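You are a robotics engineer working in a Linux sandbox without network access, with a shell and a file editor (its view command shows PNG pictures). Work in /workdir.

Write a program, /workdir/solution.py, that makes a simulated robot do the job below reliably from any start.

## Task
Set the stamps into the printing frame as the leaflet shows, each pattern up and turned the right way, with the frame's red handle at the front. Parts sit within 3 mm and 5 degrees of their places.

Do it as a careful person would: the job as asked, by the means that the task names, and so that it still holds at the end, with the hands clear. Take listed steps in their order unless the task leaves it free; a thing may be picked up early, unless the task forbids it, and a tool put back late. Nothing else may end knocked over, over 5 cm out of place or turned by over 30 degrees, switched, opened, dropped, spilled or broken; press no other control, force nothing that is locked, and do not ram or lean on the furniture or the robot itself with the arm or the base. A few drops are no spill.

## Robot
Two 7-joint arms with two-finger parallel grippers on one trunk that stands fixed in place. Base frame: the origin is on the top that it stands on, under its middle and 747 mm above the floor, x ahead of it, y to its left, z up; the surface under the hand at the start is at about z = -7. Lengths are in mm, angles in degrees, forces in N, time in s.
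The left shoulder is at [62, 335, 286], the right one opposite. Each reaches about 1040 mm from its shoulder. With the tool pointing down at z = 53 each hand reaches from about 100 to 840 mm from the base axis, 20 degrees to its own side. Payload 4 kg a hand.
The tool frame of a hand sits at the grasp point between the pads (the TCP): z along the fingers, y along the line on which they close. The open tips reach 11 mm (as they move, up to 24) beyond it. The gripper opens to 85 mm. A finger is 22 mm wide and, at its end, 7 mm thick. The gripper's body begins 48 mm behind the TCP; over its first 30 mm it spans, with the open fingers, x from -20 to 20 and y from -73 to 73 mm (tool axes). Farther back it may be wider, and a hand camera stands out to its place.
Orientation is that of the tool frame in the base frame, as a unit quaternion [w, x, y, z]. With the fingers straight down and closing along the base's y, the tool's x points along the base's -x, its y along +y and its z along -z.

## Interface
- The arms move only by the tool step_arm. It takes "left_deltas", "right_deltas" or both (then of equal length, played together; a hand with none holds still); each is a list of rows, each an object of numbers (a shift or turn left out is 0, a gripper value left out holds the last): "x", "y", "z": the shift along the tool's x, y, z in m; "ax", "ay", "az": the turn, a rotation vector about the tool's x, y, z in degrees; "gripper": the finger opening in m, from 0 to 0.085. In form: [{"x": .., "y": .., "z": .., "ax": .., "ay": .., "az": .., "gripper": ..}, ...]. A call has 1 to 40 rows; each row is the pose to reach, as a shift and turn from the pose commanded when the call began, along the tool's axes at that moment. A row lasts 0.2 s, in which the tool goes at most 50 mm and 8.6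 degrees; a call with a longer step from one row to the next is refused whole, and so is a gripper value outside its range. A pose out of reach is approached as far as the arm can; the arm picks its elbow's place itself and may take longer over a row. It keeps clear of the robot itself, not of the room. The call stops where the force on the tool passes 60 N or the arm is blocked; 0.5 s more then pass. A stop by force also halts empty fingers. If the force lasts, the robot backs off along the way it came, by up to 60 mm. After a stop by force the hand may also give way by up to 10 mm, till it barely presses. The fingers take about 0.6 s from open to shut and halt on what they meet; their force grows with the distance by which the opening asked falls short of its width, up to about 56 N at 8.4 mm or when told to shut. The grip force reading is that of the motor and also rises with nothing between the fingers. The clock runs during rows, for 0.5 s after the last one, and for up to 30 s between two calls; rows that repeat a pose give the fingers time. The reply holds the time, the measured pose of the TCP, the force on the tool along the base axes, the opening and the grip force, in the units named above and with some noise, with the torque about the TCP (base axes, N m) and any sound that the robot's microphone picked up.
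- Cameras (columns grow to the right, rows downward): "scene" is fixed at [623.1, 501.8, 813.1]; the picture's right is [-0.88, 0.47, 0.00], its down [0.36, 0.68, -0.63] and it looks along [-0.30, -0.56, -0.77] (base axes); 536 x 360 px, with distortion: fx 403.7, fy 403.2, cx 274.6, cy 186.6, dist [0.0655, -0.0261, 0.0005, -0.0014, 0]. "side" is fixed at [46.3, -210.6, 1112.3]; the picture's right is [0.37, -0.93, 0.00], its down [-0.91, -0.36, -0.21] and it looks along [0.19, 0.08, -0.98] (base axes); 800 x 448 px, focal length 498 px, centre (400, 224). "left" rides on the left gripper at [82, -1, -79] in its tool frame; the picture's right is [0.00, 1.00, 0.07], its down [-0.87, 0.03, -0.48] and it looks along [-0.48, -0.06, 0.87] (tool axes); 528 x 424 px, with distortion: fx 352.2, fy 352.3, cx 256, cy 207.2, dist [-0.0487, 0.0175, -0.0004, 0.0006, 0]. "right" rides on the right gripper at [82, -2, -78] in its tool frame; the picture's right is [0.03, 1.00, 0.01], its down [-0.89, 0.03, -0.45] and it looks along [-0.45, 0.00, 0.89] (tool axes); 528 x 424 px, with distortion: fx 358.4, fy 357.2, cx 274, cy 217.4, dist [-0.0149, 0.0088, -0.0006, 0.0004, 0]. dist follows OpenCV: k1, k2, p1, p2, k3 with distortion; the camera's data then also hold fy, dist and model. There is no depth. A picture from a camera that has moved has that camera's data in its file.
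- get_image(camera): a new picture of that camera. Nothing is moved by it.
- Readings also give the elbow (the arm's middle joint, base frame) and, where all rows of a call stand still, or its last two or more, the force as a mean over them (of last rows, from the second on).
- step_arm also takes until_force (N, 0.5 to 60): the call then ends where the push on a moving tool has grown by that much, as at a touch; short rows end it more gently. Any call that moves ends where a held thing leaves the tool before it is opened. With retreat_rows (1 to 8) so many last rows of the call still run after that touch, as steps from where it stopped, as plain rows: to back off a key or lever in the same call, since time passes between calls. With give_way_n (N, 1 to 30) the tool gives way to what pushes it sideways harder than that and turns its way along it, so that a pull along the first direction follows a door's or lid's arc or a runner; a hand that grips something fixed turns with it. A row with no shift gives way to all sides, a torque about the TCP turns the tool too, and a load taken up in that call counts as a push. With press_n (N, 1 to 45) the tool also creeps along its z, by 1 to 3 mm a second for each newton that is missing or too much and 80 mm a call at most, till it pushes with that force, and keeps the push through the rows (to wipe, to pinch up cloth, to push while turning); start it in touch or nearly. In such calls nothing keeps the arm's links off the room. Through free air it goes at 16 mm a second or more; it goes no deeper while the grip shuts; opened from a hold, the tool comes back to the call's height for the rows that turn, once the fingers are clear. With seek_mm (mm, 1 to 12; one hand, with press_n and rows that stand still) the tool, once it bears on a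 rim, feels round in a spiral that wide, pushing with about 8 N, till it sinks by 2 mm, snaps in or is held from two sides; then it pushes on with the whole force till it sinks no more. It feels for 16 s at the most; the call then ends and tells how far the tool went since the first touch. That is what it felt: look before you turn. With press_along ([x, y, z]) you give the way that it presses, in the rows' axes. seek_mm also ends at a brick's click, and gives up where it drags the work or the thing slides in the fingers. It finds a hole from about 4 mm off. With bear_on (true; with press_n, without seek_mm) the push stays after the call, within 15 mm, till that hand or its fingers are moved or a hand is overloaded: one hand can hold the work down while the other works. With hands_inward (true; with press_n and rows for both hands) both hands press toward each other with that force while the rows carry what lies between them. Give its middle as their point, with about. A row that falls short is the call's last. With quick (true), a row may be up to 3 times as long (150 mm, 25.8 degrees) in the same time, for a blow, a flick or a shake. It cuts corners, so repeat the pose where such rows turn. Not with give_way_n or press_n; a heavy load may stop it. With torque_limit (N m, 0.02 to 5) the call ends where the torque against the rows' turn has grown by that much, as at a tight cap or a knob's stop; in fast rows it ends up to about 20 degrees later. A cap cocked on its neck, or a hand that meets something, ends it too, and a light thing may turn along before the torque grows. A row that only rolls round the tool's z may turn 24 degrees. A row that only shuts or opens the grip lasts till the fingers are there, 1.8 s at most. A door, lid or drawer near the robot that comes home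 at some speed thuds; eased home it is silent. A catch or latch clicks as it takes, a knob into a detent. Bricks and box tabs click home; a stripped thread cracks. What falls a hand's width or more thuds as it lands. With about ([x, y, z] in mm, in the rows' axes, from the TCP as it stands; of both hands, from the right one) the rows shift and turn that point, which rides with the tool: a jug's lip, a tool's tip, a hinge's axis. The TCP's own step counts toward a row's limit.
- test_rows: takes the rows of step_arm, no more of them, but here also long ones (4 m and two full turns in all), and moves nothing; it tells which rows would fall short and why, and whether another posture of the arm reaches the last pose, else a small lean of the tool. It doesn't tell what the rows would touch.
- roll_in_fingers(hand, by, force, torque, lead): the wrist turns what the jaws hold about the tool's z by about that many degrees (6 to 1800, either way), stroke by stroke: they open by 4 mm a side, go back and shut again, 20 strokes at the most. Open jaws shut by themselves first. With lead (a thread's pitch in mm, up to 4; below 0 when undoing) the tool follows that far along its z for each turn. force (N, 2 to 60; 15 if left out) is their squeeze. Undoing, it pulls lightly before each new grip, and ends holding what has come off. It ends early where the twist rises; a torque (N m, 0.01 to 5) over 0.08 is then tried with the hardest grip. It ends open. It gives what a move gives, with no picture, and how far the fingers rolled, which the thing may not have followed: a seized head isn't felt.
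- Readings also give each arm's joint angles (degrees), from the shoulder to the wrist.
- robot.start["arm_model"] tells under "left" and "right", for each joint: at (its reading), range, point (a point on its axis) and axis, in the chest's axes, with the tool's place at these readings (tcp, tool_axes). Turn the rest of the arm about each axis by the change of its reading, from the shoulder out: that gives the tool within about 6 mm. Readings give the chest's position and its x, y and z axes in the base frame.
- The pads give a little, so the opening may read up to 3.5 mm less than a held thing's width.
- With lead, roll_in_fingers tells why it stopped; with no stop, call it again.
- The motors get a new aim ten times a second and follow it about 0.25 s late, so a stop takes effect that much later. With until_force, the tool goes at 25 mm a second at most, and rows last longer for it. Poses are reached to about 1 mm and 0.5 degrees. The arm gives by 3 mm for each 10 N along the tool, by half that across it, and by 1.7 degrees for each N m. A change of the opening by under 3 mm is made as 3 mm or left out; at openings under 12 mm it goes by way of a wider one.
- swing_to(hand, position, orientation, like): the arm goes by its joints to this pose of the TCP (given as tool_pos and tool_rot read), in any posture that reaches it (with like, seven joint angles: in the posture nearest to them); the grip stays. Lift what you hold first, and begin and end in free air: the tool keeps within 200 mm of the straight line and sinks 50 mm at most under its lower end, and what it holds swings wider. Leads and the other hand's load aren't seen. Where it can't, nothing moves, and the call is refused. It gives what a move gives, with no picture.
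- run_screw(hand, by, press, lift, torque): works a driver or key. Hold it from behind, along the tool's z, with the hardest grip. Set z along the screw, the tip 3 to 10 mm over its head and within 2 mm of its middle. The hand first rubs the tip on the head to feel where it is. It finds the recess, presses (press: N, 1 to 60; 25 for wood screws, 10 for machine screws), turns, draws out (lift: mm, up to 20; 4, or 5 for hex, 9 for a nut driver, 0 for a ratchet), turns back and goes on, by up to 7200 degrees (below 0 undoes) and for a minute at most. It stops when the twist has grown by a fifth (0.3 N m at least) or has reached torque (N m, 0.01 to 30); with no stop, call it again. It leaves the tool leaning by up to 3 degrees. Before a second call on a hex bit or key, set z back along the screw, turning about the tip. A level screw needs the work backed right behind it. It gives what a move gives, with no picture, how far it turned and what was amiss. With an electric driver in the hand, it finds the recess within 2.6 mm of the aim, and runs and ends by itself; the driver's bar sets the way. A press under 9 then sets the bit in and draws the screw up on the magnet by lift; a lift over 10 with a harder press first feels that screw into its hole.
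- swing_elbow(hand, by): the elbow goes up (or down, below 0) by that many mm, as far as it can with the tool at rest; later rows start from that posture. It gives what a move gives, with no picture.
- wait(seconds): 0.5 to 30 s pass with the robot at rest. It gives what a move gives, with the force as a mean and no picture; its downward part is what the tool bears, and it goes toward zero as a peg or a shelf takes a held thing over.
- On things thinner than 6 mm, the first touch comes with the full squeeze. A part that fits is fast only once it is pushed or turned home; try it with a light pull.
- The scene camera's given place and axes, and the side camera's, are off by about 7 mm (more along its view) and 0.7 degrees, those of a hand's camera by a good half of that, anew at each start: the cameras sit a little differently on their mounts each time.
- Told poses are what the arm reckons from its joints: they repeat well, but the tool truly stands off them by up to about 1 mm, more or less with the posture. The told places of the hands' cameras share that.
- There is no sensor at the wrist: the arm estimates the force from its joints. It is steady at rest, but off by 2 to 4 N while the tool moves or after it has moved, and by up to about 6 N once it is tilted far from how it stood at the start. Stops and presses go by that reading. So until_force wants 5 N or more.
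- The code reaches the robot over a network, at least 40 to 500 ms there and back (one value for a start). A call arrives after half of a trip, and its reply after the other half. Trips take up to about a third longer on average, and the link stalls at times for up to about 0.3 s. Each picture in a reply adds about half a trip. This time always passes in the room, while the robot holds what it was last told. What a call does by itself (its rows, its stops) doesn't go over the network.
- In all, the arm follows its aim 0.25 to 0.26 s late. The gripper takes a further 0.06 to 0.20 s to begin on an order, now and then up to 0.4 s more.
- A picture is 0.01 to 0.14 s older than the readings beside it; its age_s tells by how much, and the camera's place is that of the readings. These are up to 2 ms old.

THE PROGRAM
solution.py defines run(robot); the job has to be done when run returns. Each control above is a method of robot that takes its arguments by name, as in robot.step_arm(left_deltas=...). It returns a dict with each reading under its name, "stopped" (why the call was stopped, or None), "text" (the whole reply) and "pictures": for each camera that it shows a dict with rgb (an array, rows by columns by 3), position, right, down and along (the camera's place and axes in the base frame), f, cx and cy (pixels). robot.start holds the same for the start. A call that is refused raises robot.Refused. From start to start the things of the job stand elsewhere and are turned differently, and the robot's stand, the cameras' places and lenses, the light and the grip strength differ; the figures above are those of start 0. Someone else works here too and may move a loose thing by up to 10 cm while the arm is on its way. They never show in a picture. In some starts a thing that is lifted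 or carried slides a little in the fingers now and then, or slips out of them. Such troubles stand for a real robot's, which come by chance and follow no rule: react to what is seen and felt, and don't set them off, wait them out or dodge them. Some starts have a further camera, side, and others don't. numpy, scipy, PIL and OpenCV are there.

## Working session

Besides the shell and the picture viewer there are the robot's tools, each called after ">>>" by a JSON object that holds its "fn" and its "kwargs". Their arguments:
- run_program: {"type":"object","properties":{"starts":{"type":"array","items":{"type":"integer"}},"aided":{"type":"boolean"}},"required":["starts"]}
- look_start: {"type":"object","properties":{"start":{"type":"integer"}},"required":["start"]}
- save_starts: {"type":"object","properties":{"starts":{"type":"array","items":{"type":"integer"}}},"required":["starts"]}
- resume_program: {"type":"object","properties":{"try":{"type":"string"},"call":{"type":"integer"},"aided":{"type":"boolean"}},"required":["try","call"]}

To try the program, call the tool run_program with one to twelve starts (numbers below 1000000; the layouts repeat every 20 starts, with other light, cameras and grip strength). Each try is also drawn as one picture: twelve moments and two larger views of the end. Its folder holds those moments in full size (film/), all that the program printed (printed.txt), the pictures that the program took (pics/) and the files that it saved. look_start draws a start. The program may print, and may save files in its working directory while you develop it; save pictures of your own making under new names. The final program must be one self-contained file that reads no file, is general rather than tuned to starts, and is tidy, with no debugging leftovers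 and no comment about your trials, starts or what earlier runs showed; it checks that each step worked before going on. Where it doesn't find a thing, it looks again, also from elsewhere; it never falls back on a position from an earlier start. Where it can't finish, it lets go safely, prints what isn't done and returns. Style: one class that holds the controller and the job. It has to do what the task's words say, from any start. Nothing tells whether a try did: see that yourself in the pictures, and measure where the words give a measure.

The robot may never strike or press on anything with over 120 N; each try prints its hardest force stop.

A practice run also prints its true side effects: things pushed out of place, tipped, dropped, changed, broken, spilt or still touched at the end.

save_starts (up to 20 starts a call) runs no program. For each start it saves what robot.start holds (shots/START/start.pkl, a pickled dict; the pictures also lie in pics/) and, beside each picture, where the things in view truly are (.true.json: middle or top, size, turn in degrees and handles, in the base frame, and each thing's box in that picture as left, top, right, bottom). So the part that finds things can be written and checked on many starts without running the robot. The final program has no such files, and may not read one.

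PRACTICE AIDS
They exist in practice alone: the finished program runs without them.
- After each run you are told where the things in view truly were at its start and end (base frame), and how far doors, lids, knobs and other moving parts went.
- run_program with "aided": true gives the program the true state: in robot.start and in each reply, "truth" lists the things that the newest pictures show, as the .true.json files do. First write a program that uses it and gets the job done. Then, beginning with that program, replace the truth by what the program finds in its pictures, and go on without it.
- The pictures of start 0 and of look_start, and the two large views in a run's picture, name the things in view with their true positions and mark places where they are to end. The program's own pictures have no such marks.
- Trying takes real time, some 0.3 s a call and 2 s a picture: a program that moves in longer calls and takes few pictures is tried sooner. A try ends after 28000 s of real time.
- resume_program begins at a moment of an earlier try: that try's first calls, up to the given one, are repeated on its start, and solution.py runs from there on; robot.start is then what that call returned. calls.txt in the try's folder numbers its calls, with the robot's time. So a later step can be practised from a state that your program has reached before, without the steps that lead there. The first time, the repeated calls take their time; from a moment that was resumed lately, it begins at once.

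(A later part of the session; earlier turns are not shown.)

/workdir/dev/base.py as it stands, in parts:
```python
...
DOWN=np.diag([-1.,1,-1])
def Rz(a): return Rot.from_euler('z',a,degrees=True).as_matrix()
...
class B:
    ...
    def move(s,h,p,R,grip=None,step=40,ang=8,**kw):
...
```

View /workdir/tmp/b.png

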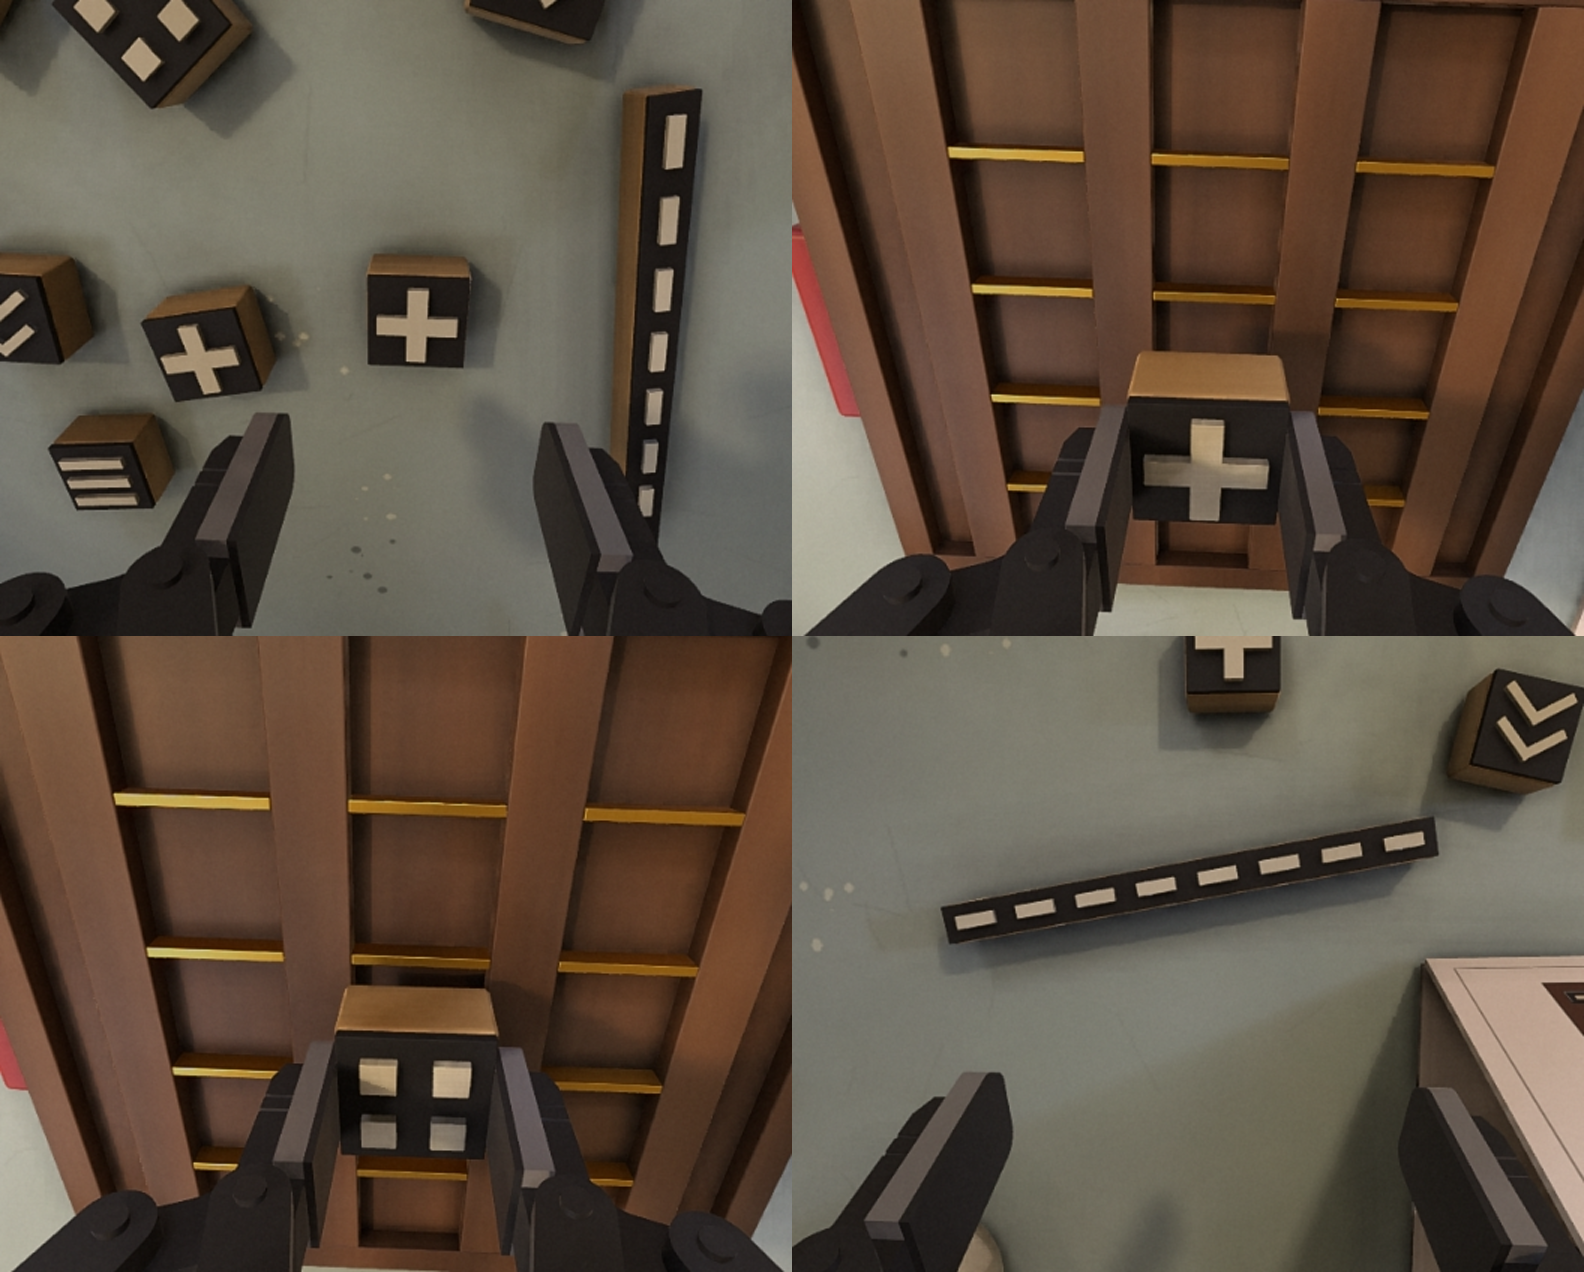

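View /workdir/tmp/a.png

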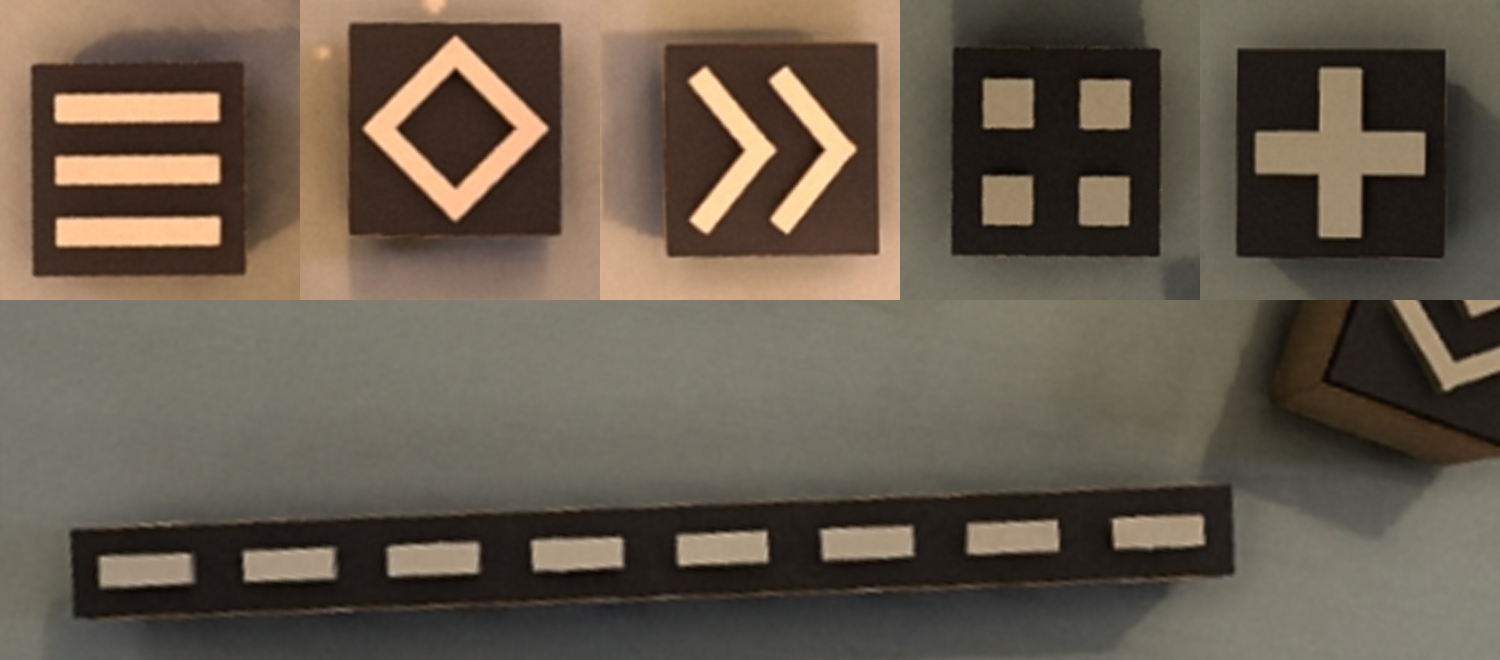

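```bash
cd /workdir; cat dev/base.py > solution.py; cat >> solution.py <<'E'
import re,time
def lean(az,a):
    return Rot.from_rotvec(a*np.array([-np.sin(np.radians(az)),np.cos(np.radians(az)),0]),degrees=True).as_matrix()
def run(robot):
    b=B(robot)
    def test(h,poses,grip=None):
        p0,R0=b.cmd[h]; rows=[]
        for p,R in poses:
            a=R0.T@(np.array(p)-p0)/1000; v=Rot.from_matrix(R0.T@R).as_rotvec(degrees=True)
            r=dict(x=a[0],y=a[1],z=a[2],ax=v[0],ay=v[1],az=v[2])
            if grip: r['gripper']=grip/1000
            rows.append(r)
        t=robot.test_rows(**{h+'_deltas':rows})['text']
        m=re.search(r'short: (.*?) \(row (\d+): (.*?); short by ([\d.]+) mm and ([\d.]+)',t)
        return (m.group(2)+':'+m.group(3)[-6:]+':'+m.group(4)+'/'+m.group(5)) if m else t
    b.move('left',[400,150,300],Rz(-100)@DOWN)
    b.move('right',[400,-400,330],Rz(-100)@DOWN)
    b.move('right',[200,-680,380],Rz(-180)@DOWN)
    b.move('left',[300,-100,150],Rz(-140)@DOWN,grip=50)
    for name,c,az in [('col',(60,-330),50),('mast',(0,0),0),('mast',(0,0),-30)]:
        d=np.array([np.cos(np.radians(az)),np.sin(np.radians(az)),0]); c=np.array([c[0],c[1],30.])
        for L in (0,15,30,45):
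            out=[]
            for rel in (0,45,90,135,180):
                R=lean(az,L)@Rz(az+rel)@DOWN
                y=(az+rel+140+180)%360-180
                out.append(test('left',[(c+d*260+[0,0,100],Rz(-140+y/2)@DOWN),(c+d*230,R),(c,R)]))
            print(name,az,'lean',L,out)
    d=np.array([np.cos(np.radians(50)),np.sin(np.radians(50)),0]); c=np.array([60,-330,30.]);R=Rz(140)@DOWN
    print('grip',[test('left',[(c+d*230,R),(c,R)],g) for g in (1,40,85)])
    b.move('left',[300,-100,150],Rz(-140)@DOWN,grip=85)
    print('grip',[test('left',[(c+d*230,R),(c,R)],g) for g in (1,40,85)])
    b.move('left',[400,200,150],Rz(-110)@DOWN,grip=50)
    for name,c,az in [('own',(60,330),-20)]:
        d=np.array([np.cos(np.radians(az)),np.sin(np.radians(az)),0]); c=np.array([c[0],c[1],30.])
        for L in (0,15,25,35,45,55):
            out=[]
            for rel,la in ((0,0),(-25,-25),(25,25),(-45,-45),(45,45),(-90,0),(-180,0)):
                R=lean(az+la,L)@Rz(az+rel)@DOWN
                out.append(test('left',[(c+d*330,R),(c,R)]))
            print(name,az,'lean',L,out)
    for L in (0,15,30,45):
        R=lean(160,L)@Rz(-110)@DOWN
        print('far',L,test('left',[(c+d*500,R),(c+d*1000,R)]),test('left',[(c+d*500,R),(c+d*1000+[0,0,80],R)]))
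E
```

```text
(no output)
```

>>> {"fn": "run_program", "kwargs": {"starts": [0], "aided": true}}

```text
start 0: the program ran to its end; ended at 45 s after 122 calls; force stops 0; side effects: none; picture: runs/007_start0/film.png
truly, at the start (base frame, mm): printing frame middle [367.0, -41.0, 4.0], turned -93.0 degrees; chevron stamp middle [325.0, 121.0, 5.0], turned -180.0 degrees; chevron stamp middle [385.0, 214.0, 5.0], turned 147.0 degrees; diamond stamp middle [293.0, 205.0, 5.0], turned 80.0 degrees; chevron stamp middle [132.0, -21.0, 5.0], turned 159.0 degrees; chevron stamp middle [283.0, -341.0, 5.0], turned -88.0 degrees; cross stamp middle [352.0, -350.0, 5.0], turned -166.0 degrees; bar stamp middle [133.0, 156.0, 5.0], turned 175.0 degrees; dot stamp middle [345.0, -245.0, 5.0], turned -136.0 degrees; bar stamp middle [305.0, -412.0, 5.0], turned 8.0 degrees; cross stamp middle [426.0, -330.0, 5.0], turned 3.0 degrees; bar stamp middle [404.0, 126.0, 5.0], turned -50.0 degrees; chevron stamp middle [281.0, -236.0, 5.0], turned -38.0 degrees; diamond stamp middle [364.0, 277.0, 5.0], turned 88.0 degrees; chevron stamp middle [451.0, -223.0, 5.0], turned -10.0 degrees; bar stamp middle [220.0, 155.0, 5.0], turned 176.0 degrees
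truly, at the end (base frame, mm): printing frame middle [367.0, -41.0, 4.0], turned -93.0 degrees; chevron stamp middle [325.0, 121.0, 5.0], turned -180.0 degrees; chevron stamp middle [385.0, 214.0, 5.0], turned 147.0 degrees; diamond stamp middle [293.0, 205.0, 5.0], turned 80.0 degrees; chevron stamp middle [132.0, -21.0, 5.0], turned 159.0 degrees; chevron stamp middle [283.0, -341.0, 5.0], turned -88.0 degrees; cross stamp middle [352.0, -350.0, 5.0], turned -166.0 degrees; bar stamp middle [133.0, 156.0, 5.0], turned 175.0 degrees; dot stamp middle [345.0, -245.0, 5.0], turned -136.0 degrees; bar stamp middle [305.0, -412.0, 5.0], turned 8.0 degrees; cross stamp middle [426.0, -330.0, 5.0], turned 3.0 degrees; bar stamp middle [404.0, 126.0, 5.0], turned -50.0 degrees; chevron stamp middle [281.0, -236.0, 5.0], turned -38.0 degrees; diamond stamp middle [364.0, 277.0, 5.0], turned 88.0 degrees; chevron stamp middle [451.0, -223.0, 5.0], turned -10.0 degrees; bar stamp middle [220.0, 155.0, 5.0], turned 176.0 degrees
ach', '1:ulder):108.0/88.0', '1:ulder):108.0/65.0', '1:ulder):106.0/42.0', '2:ulder):65.0/15.0']
mast 0 lean 30 ['every row is in reach', '1:ulder):108.0/88.0', '1:ulder):108.0/65.0', '1:ulder):106.0/42.0', '2:ulder):73.0/26.0']
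mast 0 lean 45 ['every row is in reach', '1:ulder):108.0/88.0', '1:ulder):108.0/65.0', '1:ulder):106.0/42.0', '2:ulder):75.0/36.0']
mast -30 lean 0 ['every row is in reach', 'every row is in reach', '1:ulder):82.0/80.0', '1:ulder):81.0/57.0', '1:ulder):80.0/34.0']
mast -30 lean 15 ['every row is in reach', 'every row is in reach', '1:ulder):82.0/80.0', '1:ulder):81.0/57.0', '1:ulder):80.0/34.0']
mast -30 lean 30 ['every row is in reach', 'every row is in reach', '1:ulder):82.0/80.0', '1:ulder):81.0/57.0', '1:ulder):80.0/34.0']
mast -30 lean 45 ['every row is in reach', 'every row is in reach', '1:ulder):82.0/80.0', '1:ulder):81.0/57.0', '1:ulder):80.0/34.0']
grip ['1:ulder):159.0/80.0', '1:ulder):159.0/80.0', '1:ulder):159.0/80.0']
left [ 300. -100.  150.] -> [378.5, 79.0, 263.2] None [0.2, 71.9, -121.3, 95.1, 66.6, 117.5, 175.3] [-2.1, 1.2, -0.7] 85.1 29.2
grip ['1:ulder):159.0/80.0', '1:ulder):159.0/80.0', '1:ulder):159.0/80.0']
left [400. 200. 150.] -> [270.2, 376.7, 261.9] None [-53.7, 70.7, -142.4, 123.4, 40.6, 115.8, 160.2] [-1.5, -0.8, 0.0] 50.3 32.4
own -20 lean 0 ['2:ulder):317.0/0.0', '2:ulder):317.0/0.0', '2:ulder):317.0/0.0', '2:ulder):318.0/0.0', '2:ulder):317.0/0.0', '2:ulder):319.0/0.0', '1:ulder):89.0/65.0']
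own -20 lean 15 ['2:s body:280.0/0.0', '2:s body:276.0/0.0', '2:s body:271.0/0.0', '2:s body:264.0/0.0', '2:ulder):271.0/0.0', '2:s body:256.0/0.0', '1:ulder):94.0/69.0']
own -20 lean 25 ['2:s body:258.0/0.0', '2:s body:256.0/0.0', '2:s body:258.0/0.0', '2:s body:245.0/0.0', '2:s body:250.0/0.0', '2:s body:249.0/0.0', '1:ulder):96.0/72.0']
own -20 lean 35 ['2:s body:234.0/0.0', '2:s body:234.0/0.0', '2:s body:242.0/0.0', '2:s body:240.0/0.0', '2:s body:246.0/0.0', '2:s body:247.0/0.0', '1:ulder):98.0/75.0']
own -20 lean 45 ['2:s body:231.0/0.0', '2:s body:231.0/0.0', '2:s body:243.0/0.0', '2:s body:242.0/0.0', '2:s body:246.0/0.0', '2:s body:246.0/0.0', '1:ulder):99.0/79.0']
own -20 lean 55 ['2:s body:233.0/0.0', '2:s body:231.0/0.0', '2:s body:245.0/0.0', '2:s body:243.0/0.0', '2:s body:247.0/0.0', '1:ulder):5.0/2.0', '1:ulder):100.0/83.0']
far 0 1:ulder):58.0/0.0 1:ulder):58.0/0.0
far 15 2:ulder):499.0/0.0 2:ulder):506.0/0.0
far 30 1:ulder):5.0/1.0 1:ulder):5.0/1.0
far 45 1:ulder):69.0/17.0 1:ulder):69.0/17.0
```

```bash
cd /workdir; d=$(ls -d runs/* | tail -1); echo $d; head -5 $d/printed.txt | cut -c1-260
```

```text
runs/007_start0
left [400. 150. 300.] -> [396.9, 144.8, 301.5] None [-11.3, 66.2, -122.3, 93.6, 60.7, 117.3, 175.5] [-1.9, -0.3, -0.1] 85.1 3.8
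right [ 400. -400.  330.] -> [400.4, -399.9, 329.9] None [-69.5, 17.9, -75.2, 95.0, 17.4, 80.7, 72.2] [0.4, -2.6, -1.8] 85.1 7.3
right [ 200. -680.  380.] -> [200.3, -680.3, 380.0] None [-110.3, 15.1, -55.3, 82.2, 12.0, 89.0, 55.7] [-0.4, -0.4, -0.1] 85.1 10.0
left [ 300. -100.  150.] -> [378.3, 78.6, 262.9] None [0.3, 72.0, -121.3, 95.1, 66.6, 117.5, 175.3] [-2.1, 1.3, -0.5] 50.3 11.4
col 50 lean 0 ['1:ulder):80.0/84.0', '1:ulder):80.0/62.0', '1:ulder):80.0/40.0', '1:ulder):72.0/16.0', 'every row is in reach']
```

```bash
cd /workdir; sed -i "s/\[400,150,300\],Rz(-100)/[400,150,300],Rz(100)/; s/Rz(-140)/Rz(120)/g; s/y=(az+rel+140+180)/y=(az+rel-120+180)/; s/Rz(-140+y/Rz(120+y/; s/Rz(-110)/Rz(90)/g; s/((0,0),(-25,-25),(25,25),(-45,-45),(45,45),(-90,0),(-180,0))/((10,10),(25,25),(45,45),(90,0),(180,0),(135,-45))/" solution.py; sed -i "s/else t$/else 'ok'/" solution.py
```

```text
(no output)
```

>>> {"fn": "run_program", "kwargs": {"starts": [0], "aided": true}}

```text
start 0: the program ran to its end; ended at 46 s after 116 calls; force stops 0; side effects: none; picture: runs/008_start0/film.png
truly, at the start (base frame, mm): printing frame middle [367.0, -41.0, 4.0], turned -93.0 degrees; chevron stamp middle [325.0, 121.0, 5.0], turned -180.0 degrees; chevron stamp middle [385.0, 214.0, 5.0], turned 147.0 degrees; diamond stamp middle [293.0, 205.0, 5.0], turned 80.0 degrees; chevron stamp middle [132.0, -21.0, 5.0], turned 159.0 degrees; chevron stamp middle [283.0, -341.0, 5.0], turned -88.0 degrees; cross stamp middle [352.0, -350.0, 5.0], turned -166.0 degrees; bar stamp middle [133.0, 156.0, 5.0], turned 175.0 degrees; dot stamp middle [345.0, -245.0, 5.0], turned -136.0 degrees; bar stamp middle [305.0, -412.0, 5.0], turned 8.0 degrees; cross stamp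 middle [426.0, -330.0, 5.0], turned 3.0 degrees; bar stamp middle [404.0, 126.0, 5.0], turned -50.0 degrees; chevron stamp middle [281.0, -236.0, 5.0], turned -38.0 degrees; diamond stamp middle [364.0, 277.0, 5.0], turned 88.0 degrees; chevron stamp middle [451.0, -223.0, 5.0], turned -10.0 degrees; bar stamp middle [220.0, 155.0, 5.0], turned 176.0 degrees
truly, at the end (base frame, mm): printing frame middle [367.0, -41.0, 4.0], turned -93.0 degrees; chevron stamp middle [325.0, 121.0, 5.0], turned -180.0 degrees; chevron stamp middle [385.0, 214.0, 5.0], turned 147.0 degrees; diamond stamp middle [293.0, 205.0, 5.0], turned 80.0 degrees; chevron stamp middle [132.0, -21.0, 5.0], turned 159.0 degrees; chevron stamp middle [283.0, -341.0, 5.0], turned -88.0 degrees; cross stamp middle [352.0, -350.0, 5.0], turned -166.0 degrees; bar stamp middle [133.0, 156.0, 5.0], turned 175.0 degrees; dot stamp middle [345.0, -245.0, 5.0], turned -136.0 degrees; bar stamp middle [305.0, -412.0, 5.0], turned 8.0 degrees; cross stamp middle [426.0, -330.0, 5.0], turned 3.0 degrees; bar stamp middle [404.0, 126.0, 5.0], turned -50.0 degrees; chevron stamp middle [281.0, -236.0, 5.0], turned -38.0 degrees; diamond stamp middle [364.0, 277.0, 5.0], turned 88.0 degrees; chevron stamp middle [451.0, -223.0, 5.0], turned -10.0 degrees; bar stamp middle [220.0, 155.0, 5.0], turned 176.0 degrees
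 body:86.0/0.0', '3:s body:91.0/0.0', '3:s body:89.0/0.0', '3:s body:62.0/0.0']
mast 0 lean 0 ['3:s body:108.0/0.0', '3:s body:83.0/0.0', '3:s body:98.0/0.0', '3:s body:85.0/0.0', '3:s body:69.0/0.0']
mast 0 lean 15 ['3:s body:73.0/0.0', '3:s body:83.0/0.0', '3:s body:95.0/0.0', '3:s body:83.0/0.0', '3:s body:60.0/0.0']
mast 0 lean 30 ['3:s body:62.0/0.0', '3:s body:88.0/0.0', '3:s body:94.0/0.0', '3:s body:89.0/0.0', '3:s body:62.0/0.0']
mast 0 lean 45 ['3:s body:66.0/0.0', '3:s body:88.0/0.0', '3:s body:91.0/0.0', '3:s body:89.0/0.0', '3:s body:66.0/0.0']
mast -30 lean 0 ['3:s body:109.0/0.0', '3:s body:85.0/0.0', '3:s body:99.0/0.0', '3:s body:86.0/0.0', '3:s body:70.0/0.0']
mast -30 lean 15 ['3:s body:75.0/0.0', '3:s body:83.0/0.0', '3:s body:95.0/0.0', '3:s body:85.0/0.0', '3:s body:60.0/0.0']
mast -30 lean 30 ['3:s body:63.0/0.0', '3:s body:89.0/0.0', '3:s body:95.0/0.0', '3:s body:89.0/0.0', '3:s body:63.0/0.0']
mast -30 lean 45 ['3:s body:68.0/0.0', '3:s body:89.0/0.0', '3:s body:92.0/0.0', '3:s body:89.0/0.0', '3:s body:66.0/0.0']
grip ['2:s body:121.0/0.0', '2:s body:121.0/0.0', '2:s body:121.0/0.0']
left [ 300. -100.  150.] -> [300.6, -99.1, 150.1] None [59.9, 33.5, -0.9, 90.8, 0.5, 55.7, -1.0] [-1.7, -0.1, 0.9] 85.1 31.1
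grip ['2:s body:129.0/0.0', '2:s body:129.0/0.0', '2:s body:129.0/0.0']
left [400. 200. 150.] -> [399.3, 200.9, 149.9] None [16.1, 19.8, -5.5, 115.4, 2.1, 44.9, 67.2] [-1.3, -1.5, 0.0] 50.3 34.3
own -20 lean 0 ['2:ulder):236.0/0.0', '2:ulder):236.0/0.0', '2:ulder):236.0/0.0', '2:ulder):236.0/0.0', '2:ulder):226.0/0.0', '2:ulder):236.0/0.0']
own -20 lean 15 ['2:ulder):154.0/0.0', '2:ulder):161.0/0.0', '2:ulder):173.0/0.0', '2:ulder):158.0/0.0', '2:ulder):160.0/0.0', '2:ulder):176.0/0.0']
own -20 lean 25 ['2:ulder):105.0/0.0', '2:ulder):112.0/0.0', '2:ulder):127.0/0.0', '2:ulder):109.0/0.0', '2:ulder):112.0/0.0', '2:ulder):128.0/0.0']
own -20 lean 35 ['2:s body:84.0/0.0', '2:s body:85.0/0.0', '2:s body:88.0/0.0', '2:s body:99.0/0.0', '2:ulder):67.0/0.0', '2:s body:87.0/0.0']
own -20 lean 45 ['2:s body:74.0/0.0', '2:s body:81.0/0.0', '2:s body:90.0/0.0', '2:s body:96.0/0.0', '2:s body:68.0/0.0', '2:s body:88.0/0.0']
own -20 lean 55 ['2:s body:77.0/0.0', '2:s body:84.0/0.0', '2:s body:93.0/0.0', '2:s body:94.0/0.0', '2:s body:72.0/0.0', '2:s body:91.0/0.0']
far 0 2:ulder):265.0/0.0 2:ulder):273.0/0.0
far 15 2:ulder):184.0/0.0 2:ulder):191.0/0.0
far 30 2:ulder):109.0/0.0 2:ulder):114.0/0.0
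far 45 2:ulder):46.0/0.0 2:ulder):47.0/0.0
```

```bash
cd /workdir; d=$(ls -d runs/* | tail -1); echo $d; head -16 $d/printed.txt | cut -c1-260
```

```text
runs/008_start0
left [400. 150. 300.] -> [399.5, 150.3, 299.7] None [27.9, 11.4, 0.4, 95.0, -0.1, 73.7, 52.2] [0.1, -0.6, 0.7] 85.1 3.3
right [ 400. -400.  330.] -> [400.3, -400.4, 330.0] None [-69.1, 18.0, -74.7, 94.8, 17.4, 81.0, 72.2] [1.0, -1.0, 0.3] 85.1 6.6
right [ 200. -680.  380.] -> [200.2, -680.1, 380.1] None [-109.8, 15.0, -54.8, 82.1, 12.0, 89.2, 56.0] [-0.5, -1.6, -2.4] 85.1 9.4
left [ 300. -100.  150.] -> [300.6, -99.0, 150.1] None [59.9, 33.5, -0.9, 90.8, 0.5, 55.7, -1.0] [-1.7, -0.1, 0.9] 50.3 12.5
col 50 lean 0 ['3:s body:151.0/0.0', '3:s body:132.0/0.0', '3:s body:121.0/0.0', '3:er arm:101.0/0.0', '3:s body:106.0/0.0']
col 50 lean 15 ['3:s body:121.0/0.0', '3:s body:92.0/0.0', '3:s body:102.0/0.0', '3:s body:86.0/0.0', '3:s body:83.0/0.0']
col 50 lean 30 ['3:s body:88.0/0.0', '3:s body:82.0/0.0', '3:s body:93.0/0.0', '3:s body:85.0/0.0', '3:s body:60.0/0.0']
col 50 lean 45 ['3:s body:63.0/0.0', '3:s body:86.0/0.0', '3:s body:91.0/0.0', '3:s body:89.0/0.0', '3:s body:62.0/0.0']
mast 0 lean 0 ['3:s body:108.0/0.0', '3:s body:83.0/0.0', '3:s body:98.0/0.0', '3:s body:85.0/0.0', '3:s body:69.0/0.0']
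mast 0 lean 15 ['3:s body:73.0/0.0', '3:s body:83.0/0.0', '3:s body:95.0/0.0', '3:s body:83.0/0.0', '3:s body:60.0/0.0']
mast 0 lean 30 ['3:s body:62.0/0.0', '3:s body:88.0/0.0', '3:s body:94.0/0.0', '3:s body:89.0/0.0', '3:s body:62.0/0.0']
mast 0 lean 45 ['3:s body:66.0/0.0', '3:s body:88.0/0.0', '3:s body:91.0/0.0', '3:s body:89.0/0.0', '3:s body:66.0/0.0']
mast -30 lean 0 ['3:s body:109.0/0.0', '3:s body:85.0/0.0', '3:s body:99.0/0.0', '3:s body:86.0/0.0', '3:s body:70.0/0.0']
mast -30 lean 15 ['3:s body:75.0/0.0', '3:s body:83.0/0.0', '3:s body:95.0/0.0', '3:s body:85.0/0.0', '3:s body:60.0/0.0']
mast -30 lean 30 ['3:s body:63.0/0.0', '3:s body:89.0/0.0', '3:s body:95.0/0.0', '3:s body:89.0/0.0', '3:s body:63.0/0.0']
mast -30 lean 45 ['3:s body:68.0/0.0', '3:s body:89.0/0.0', '3:s body:92.0/0.0', '3:s body:89.0/0.0', '3:s body:66.0/0.0']
```

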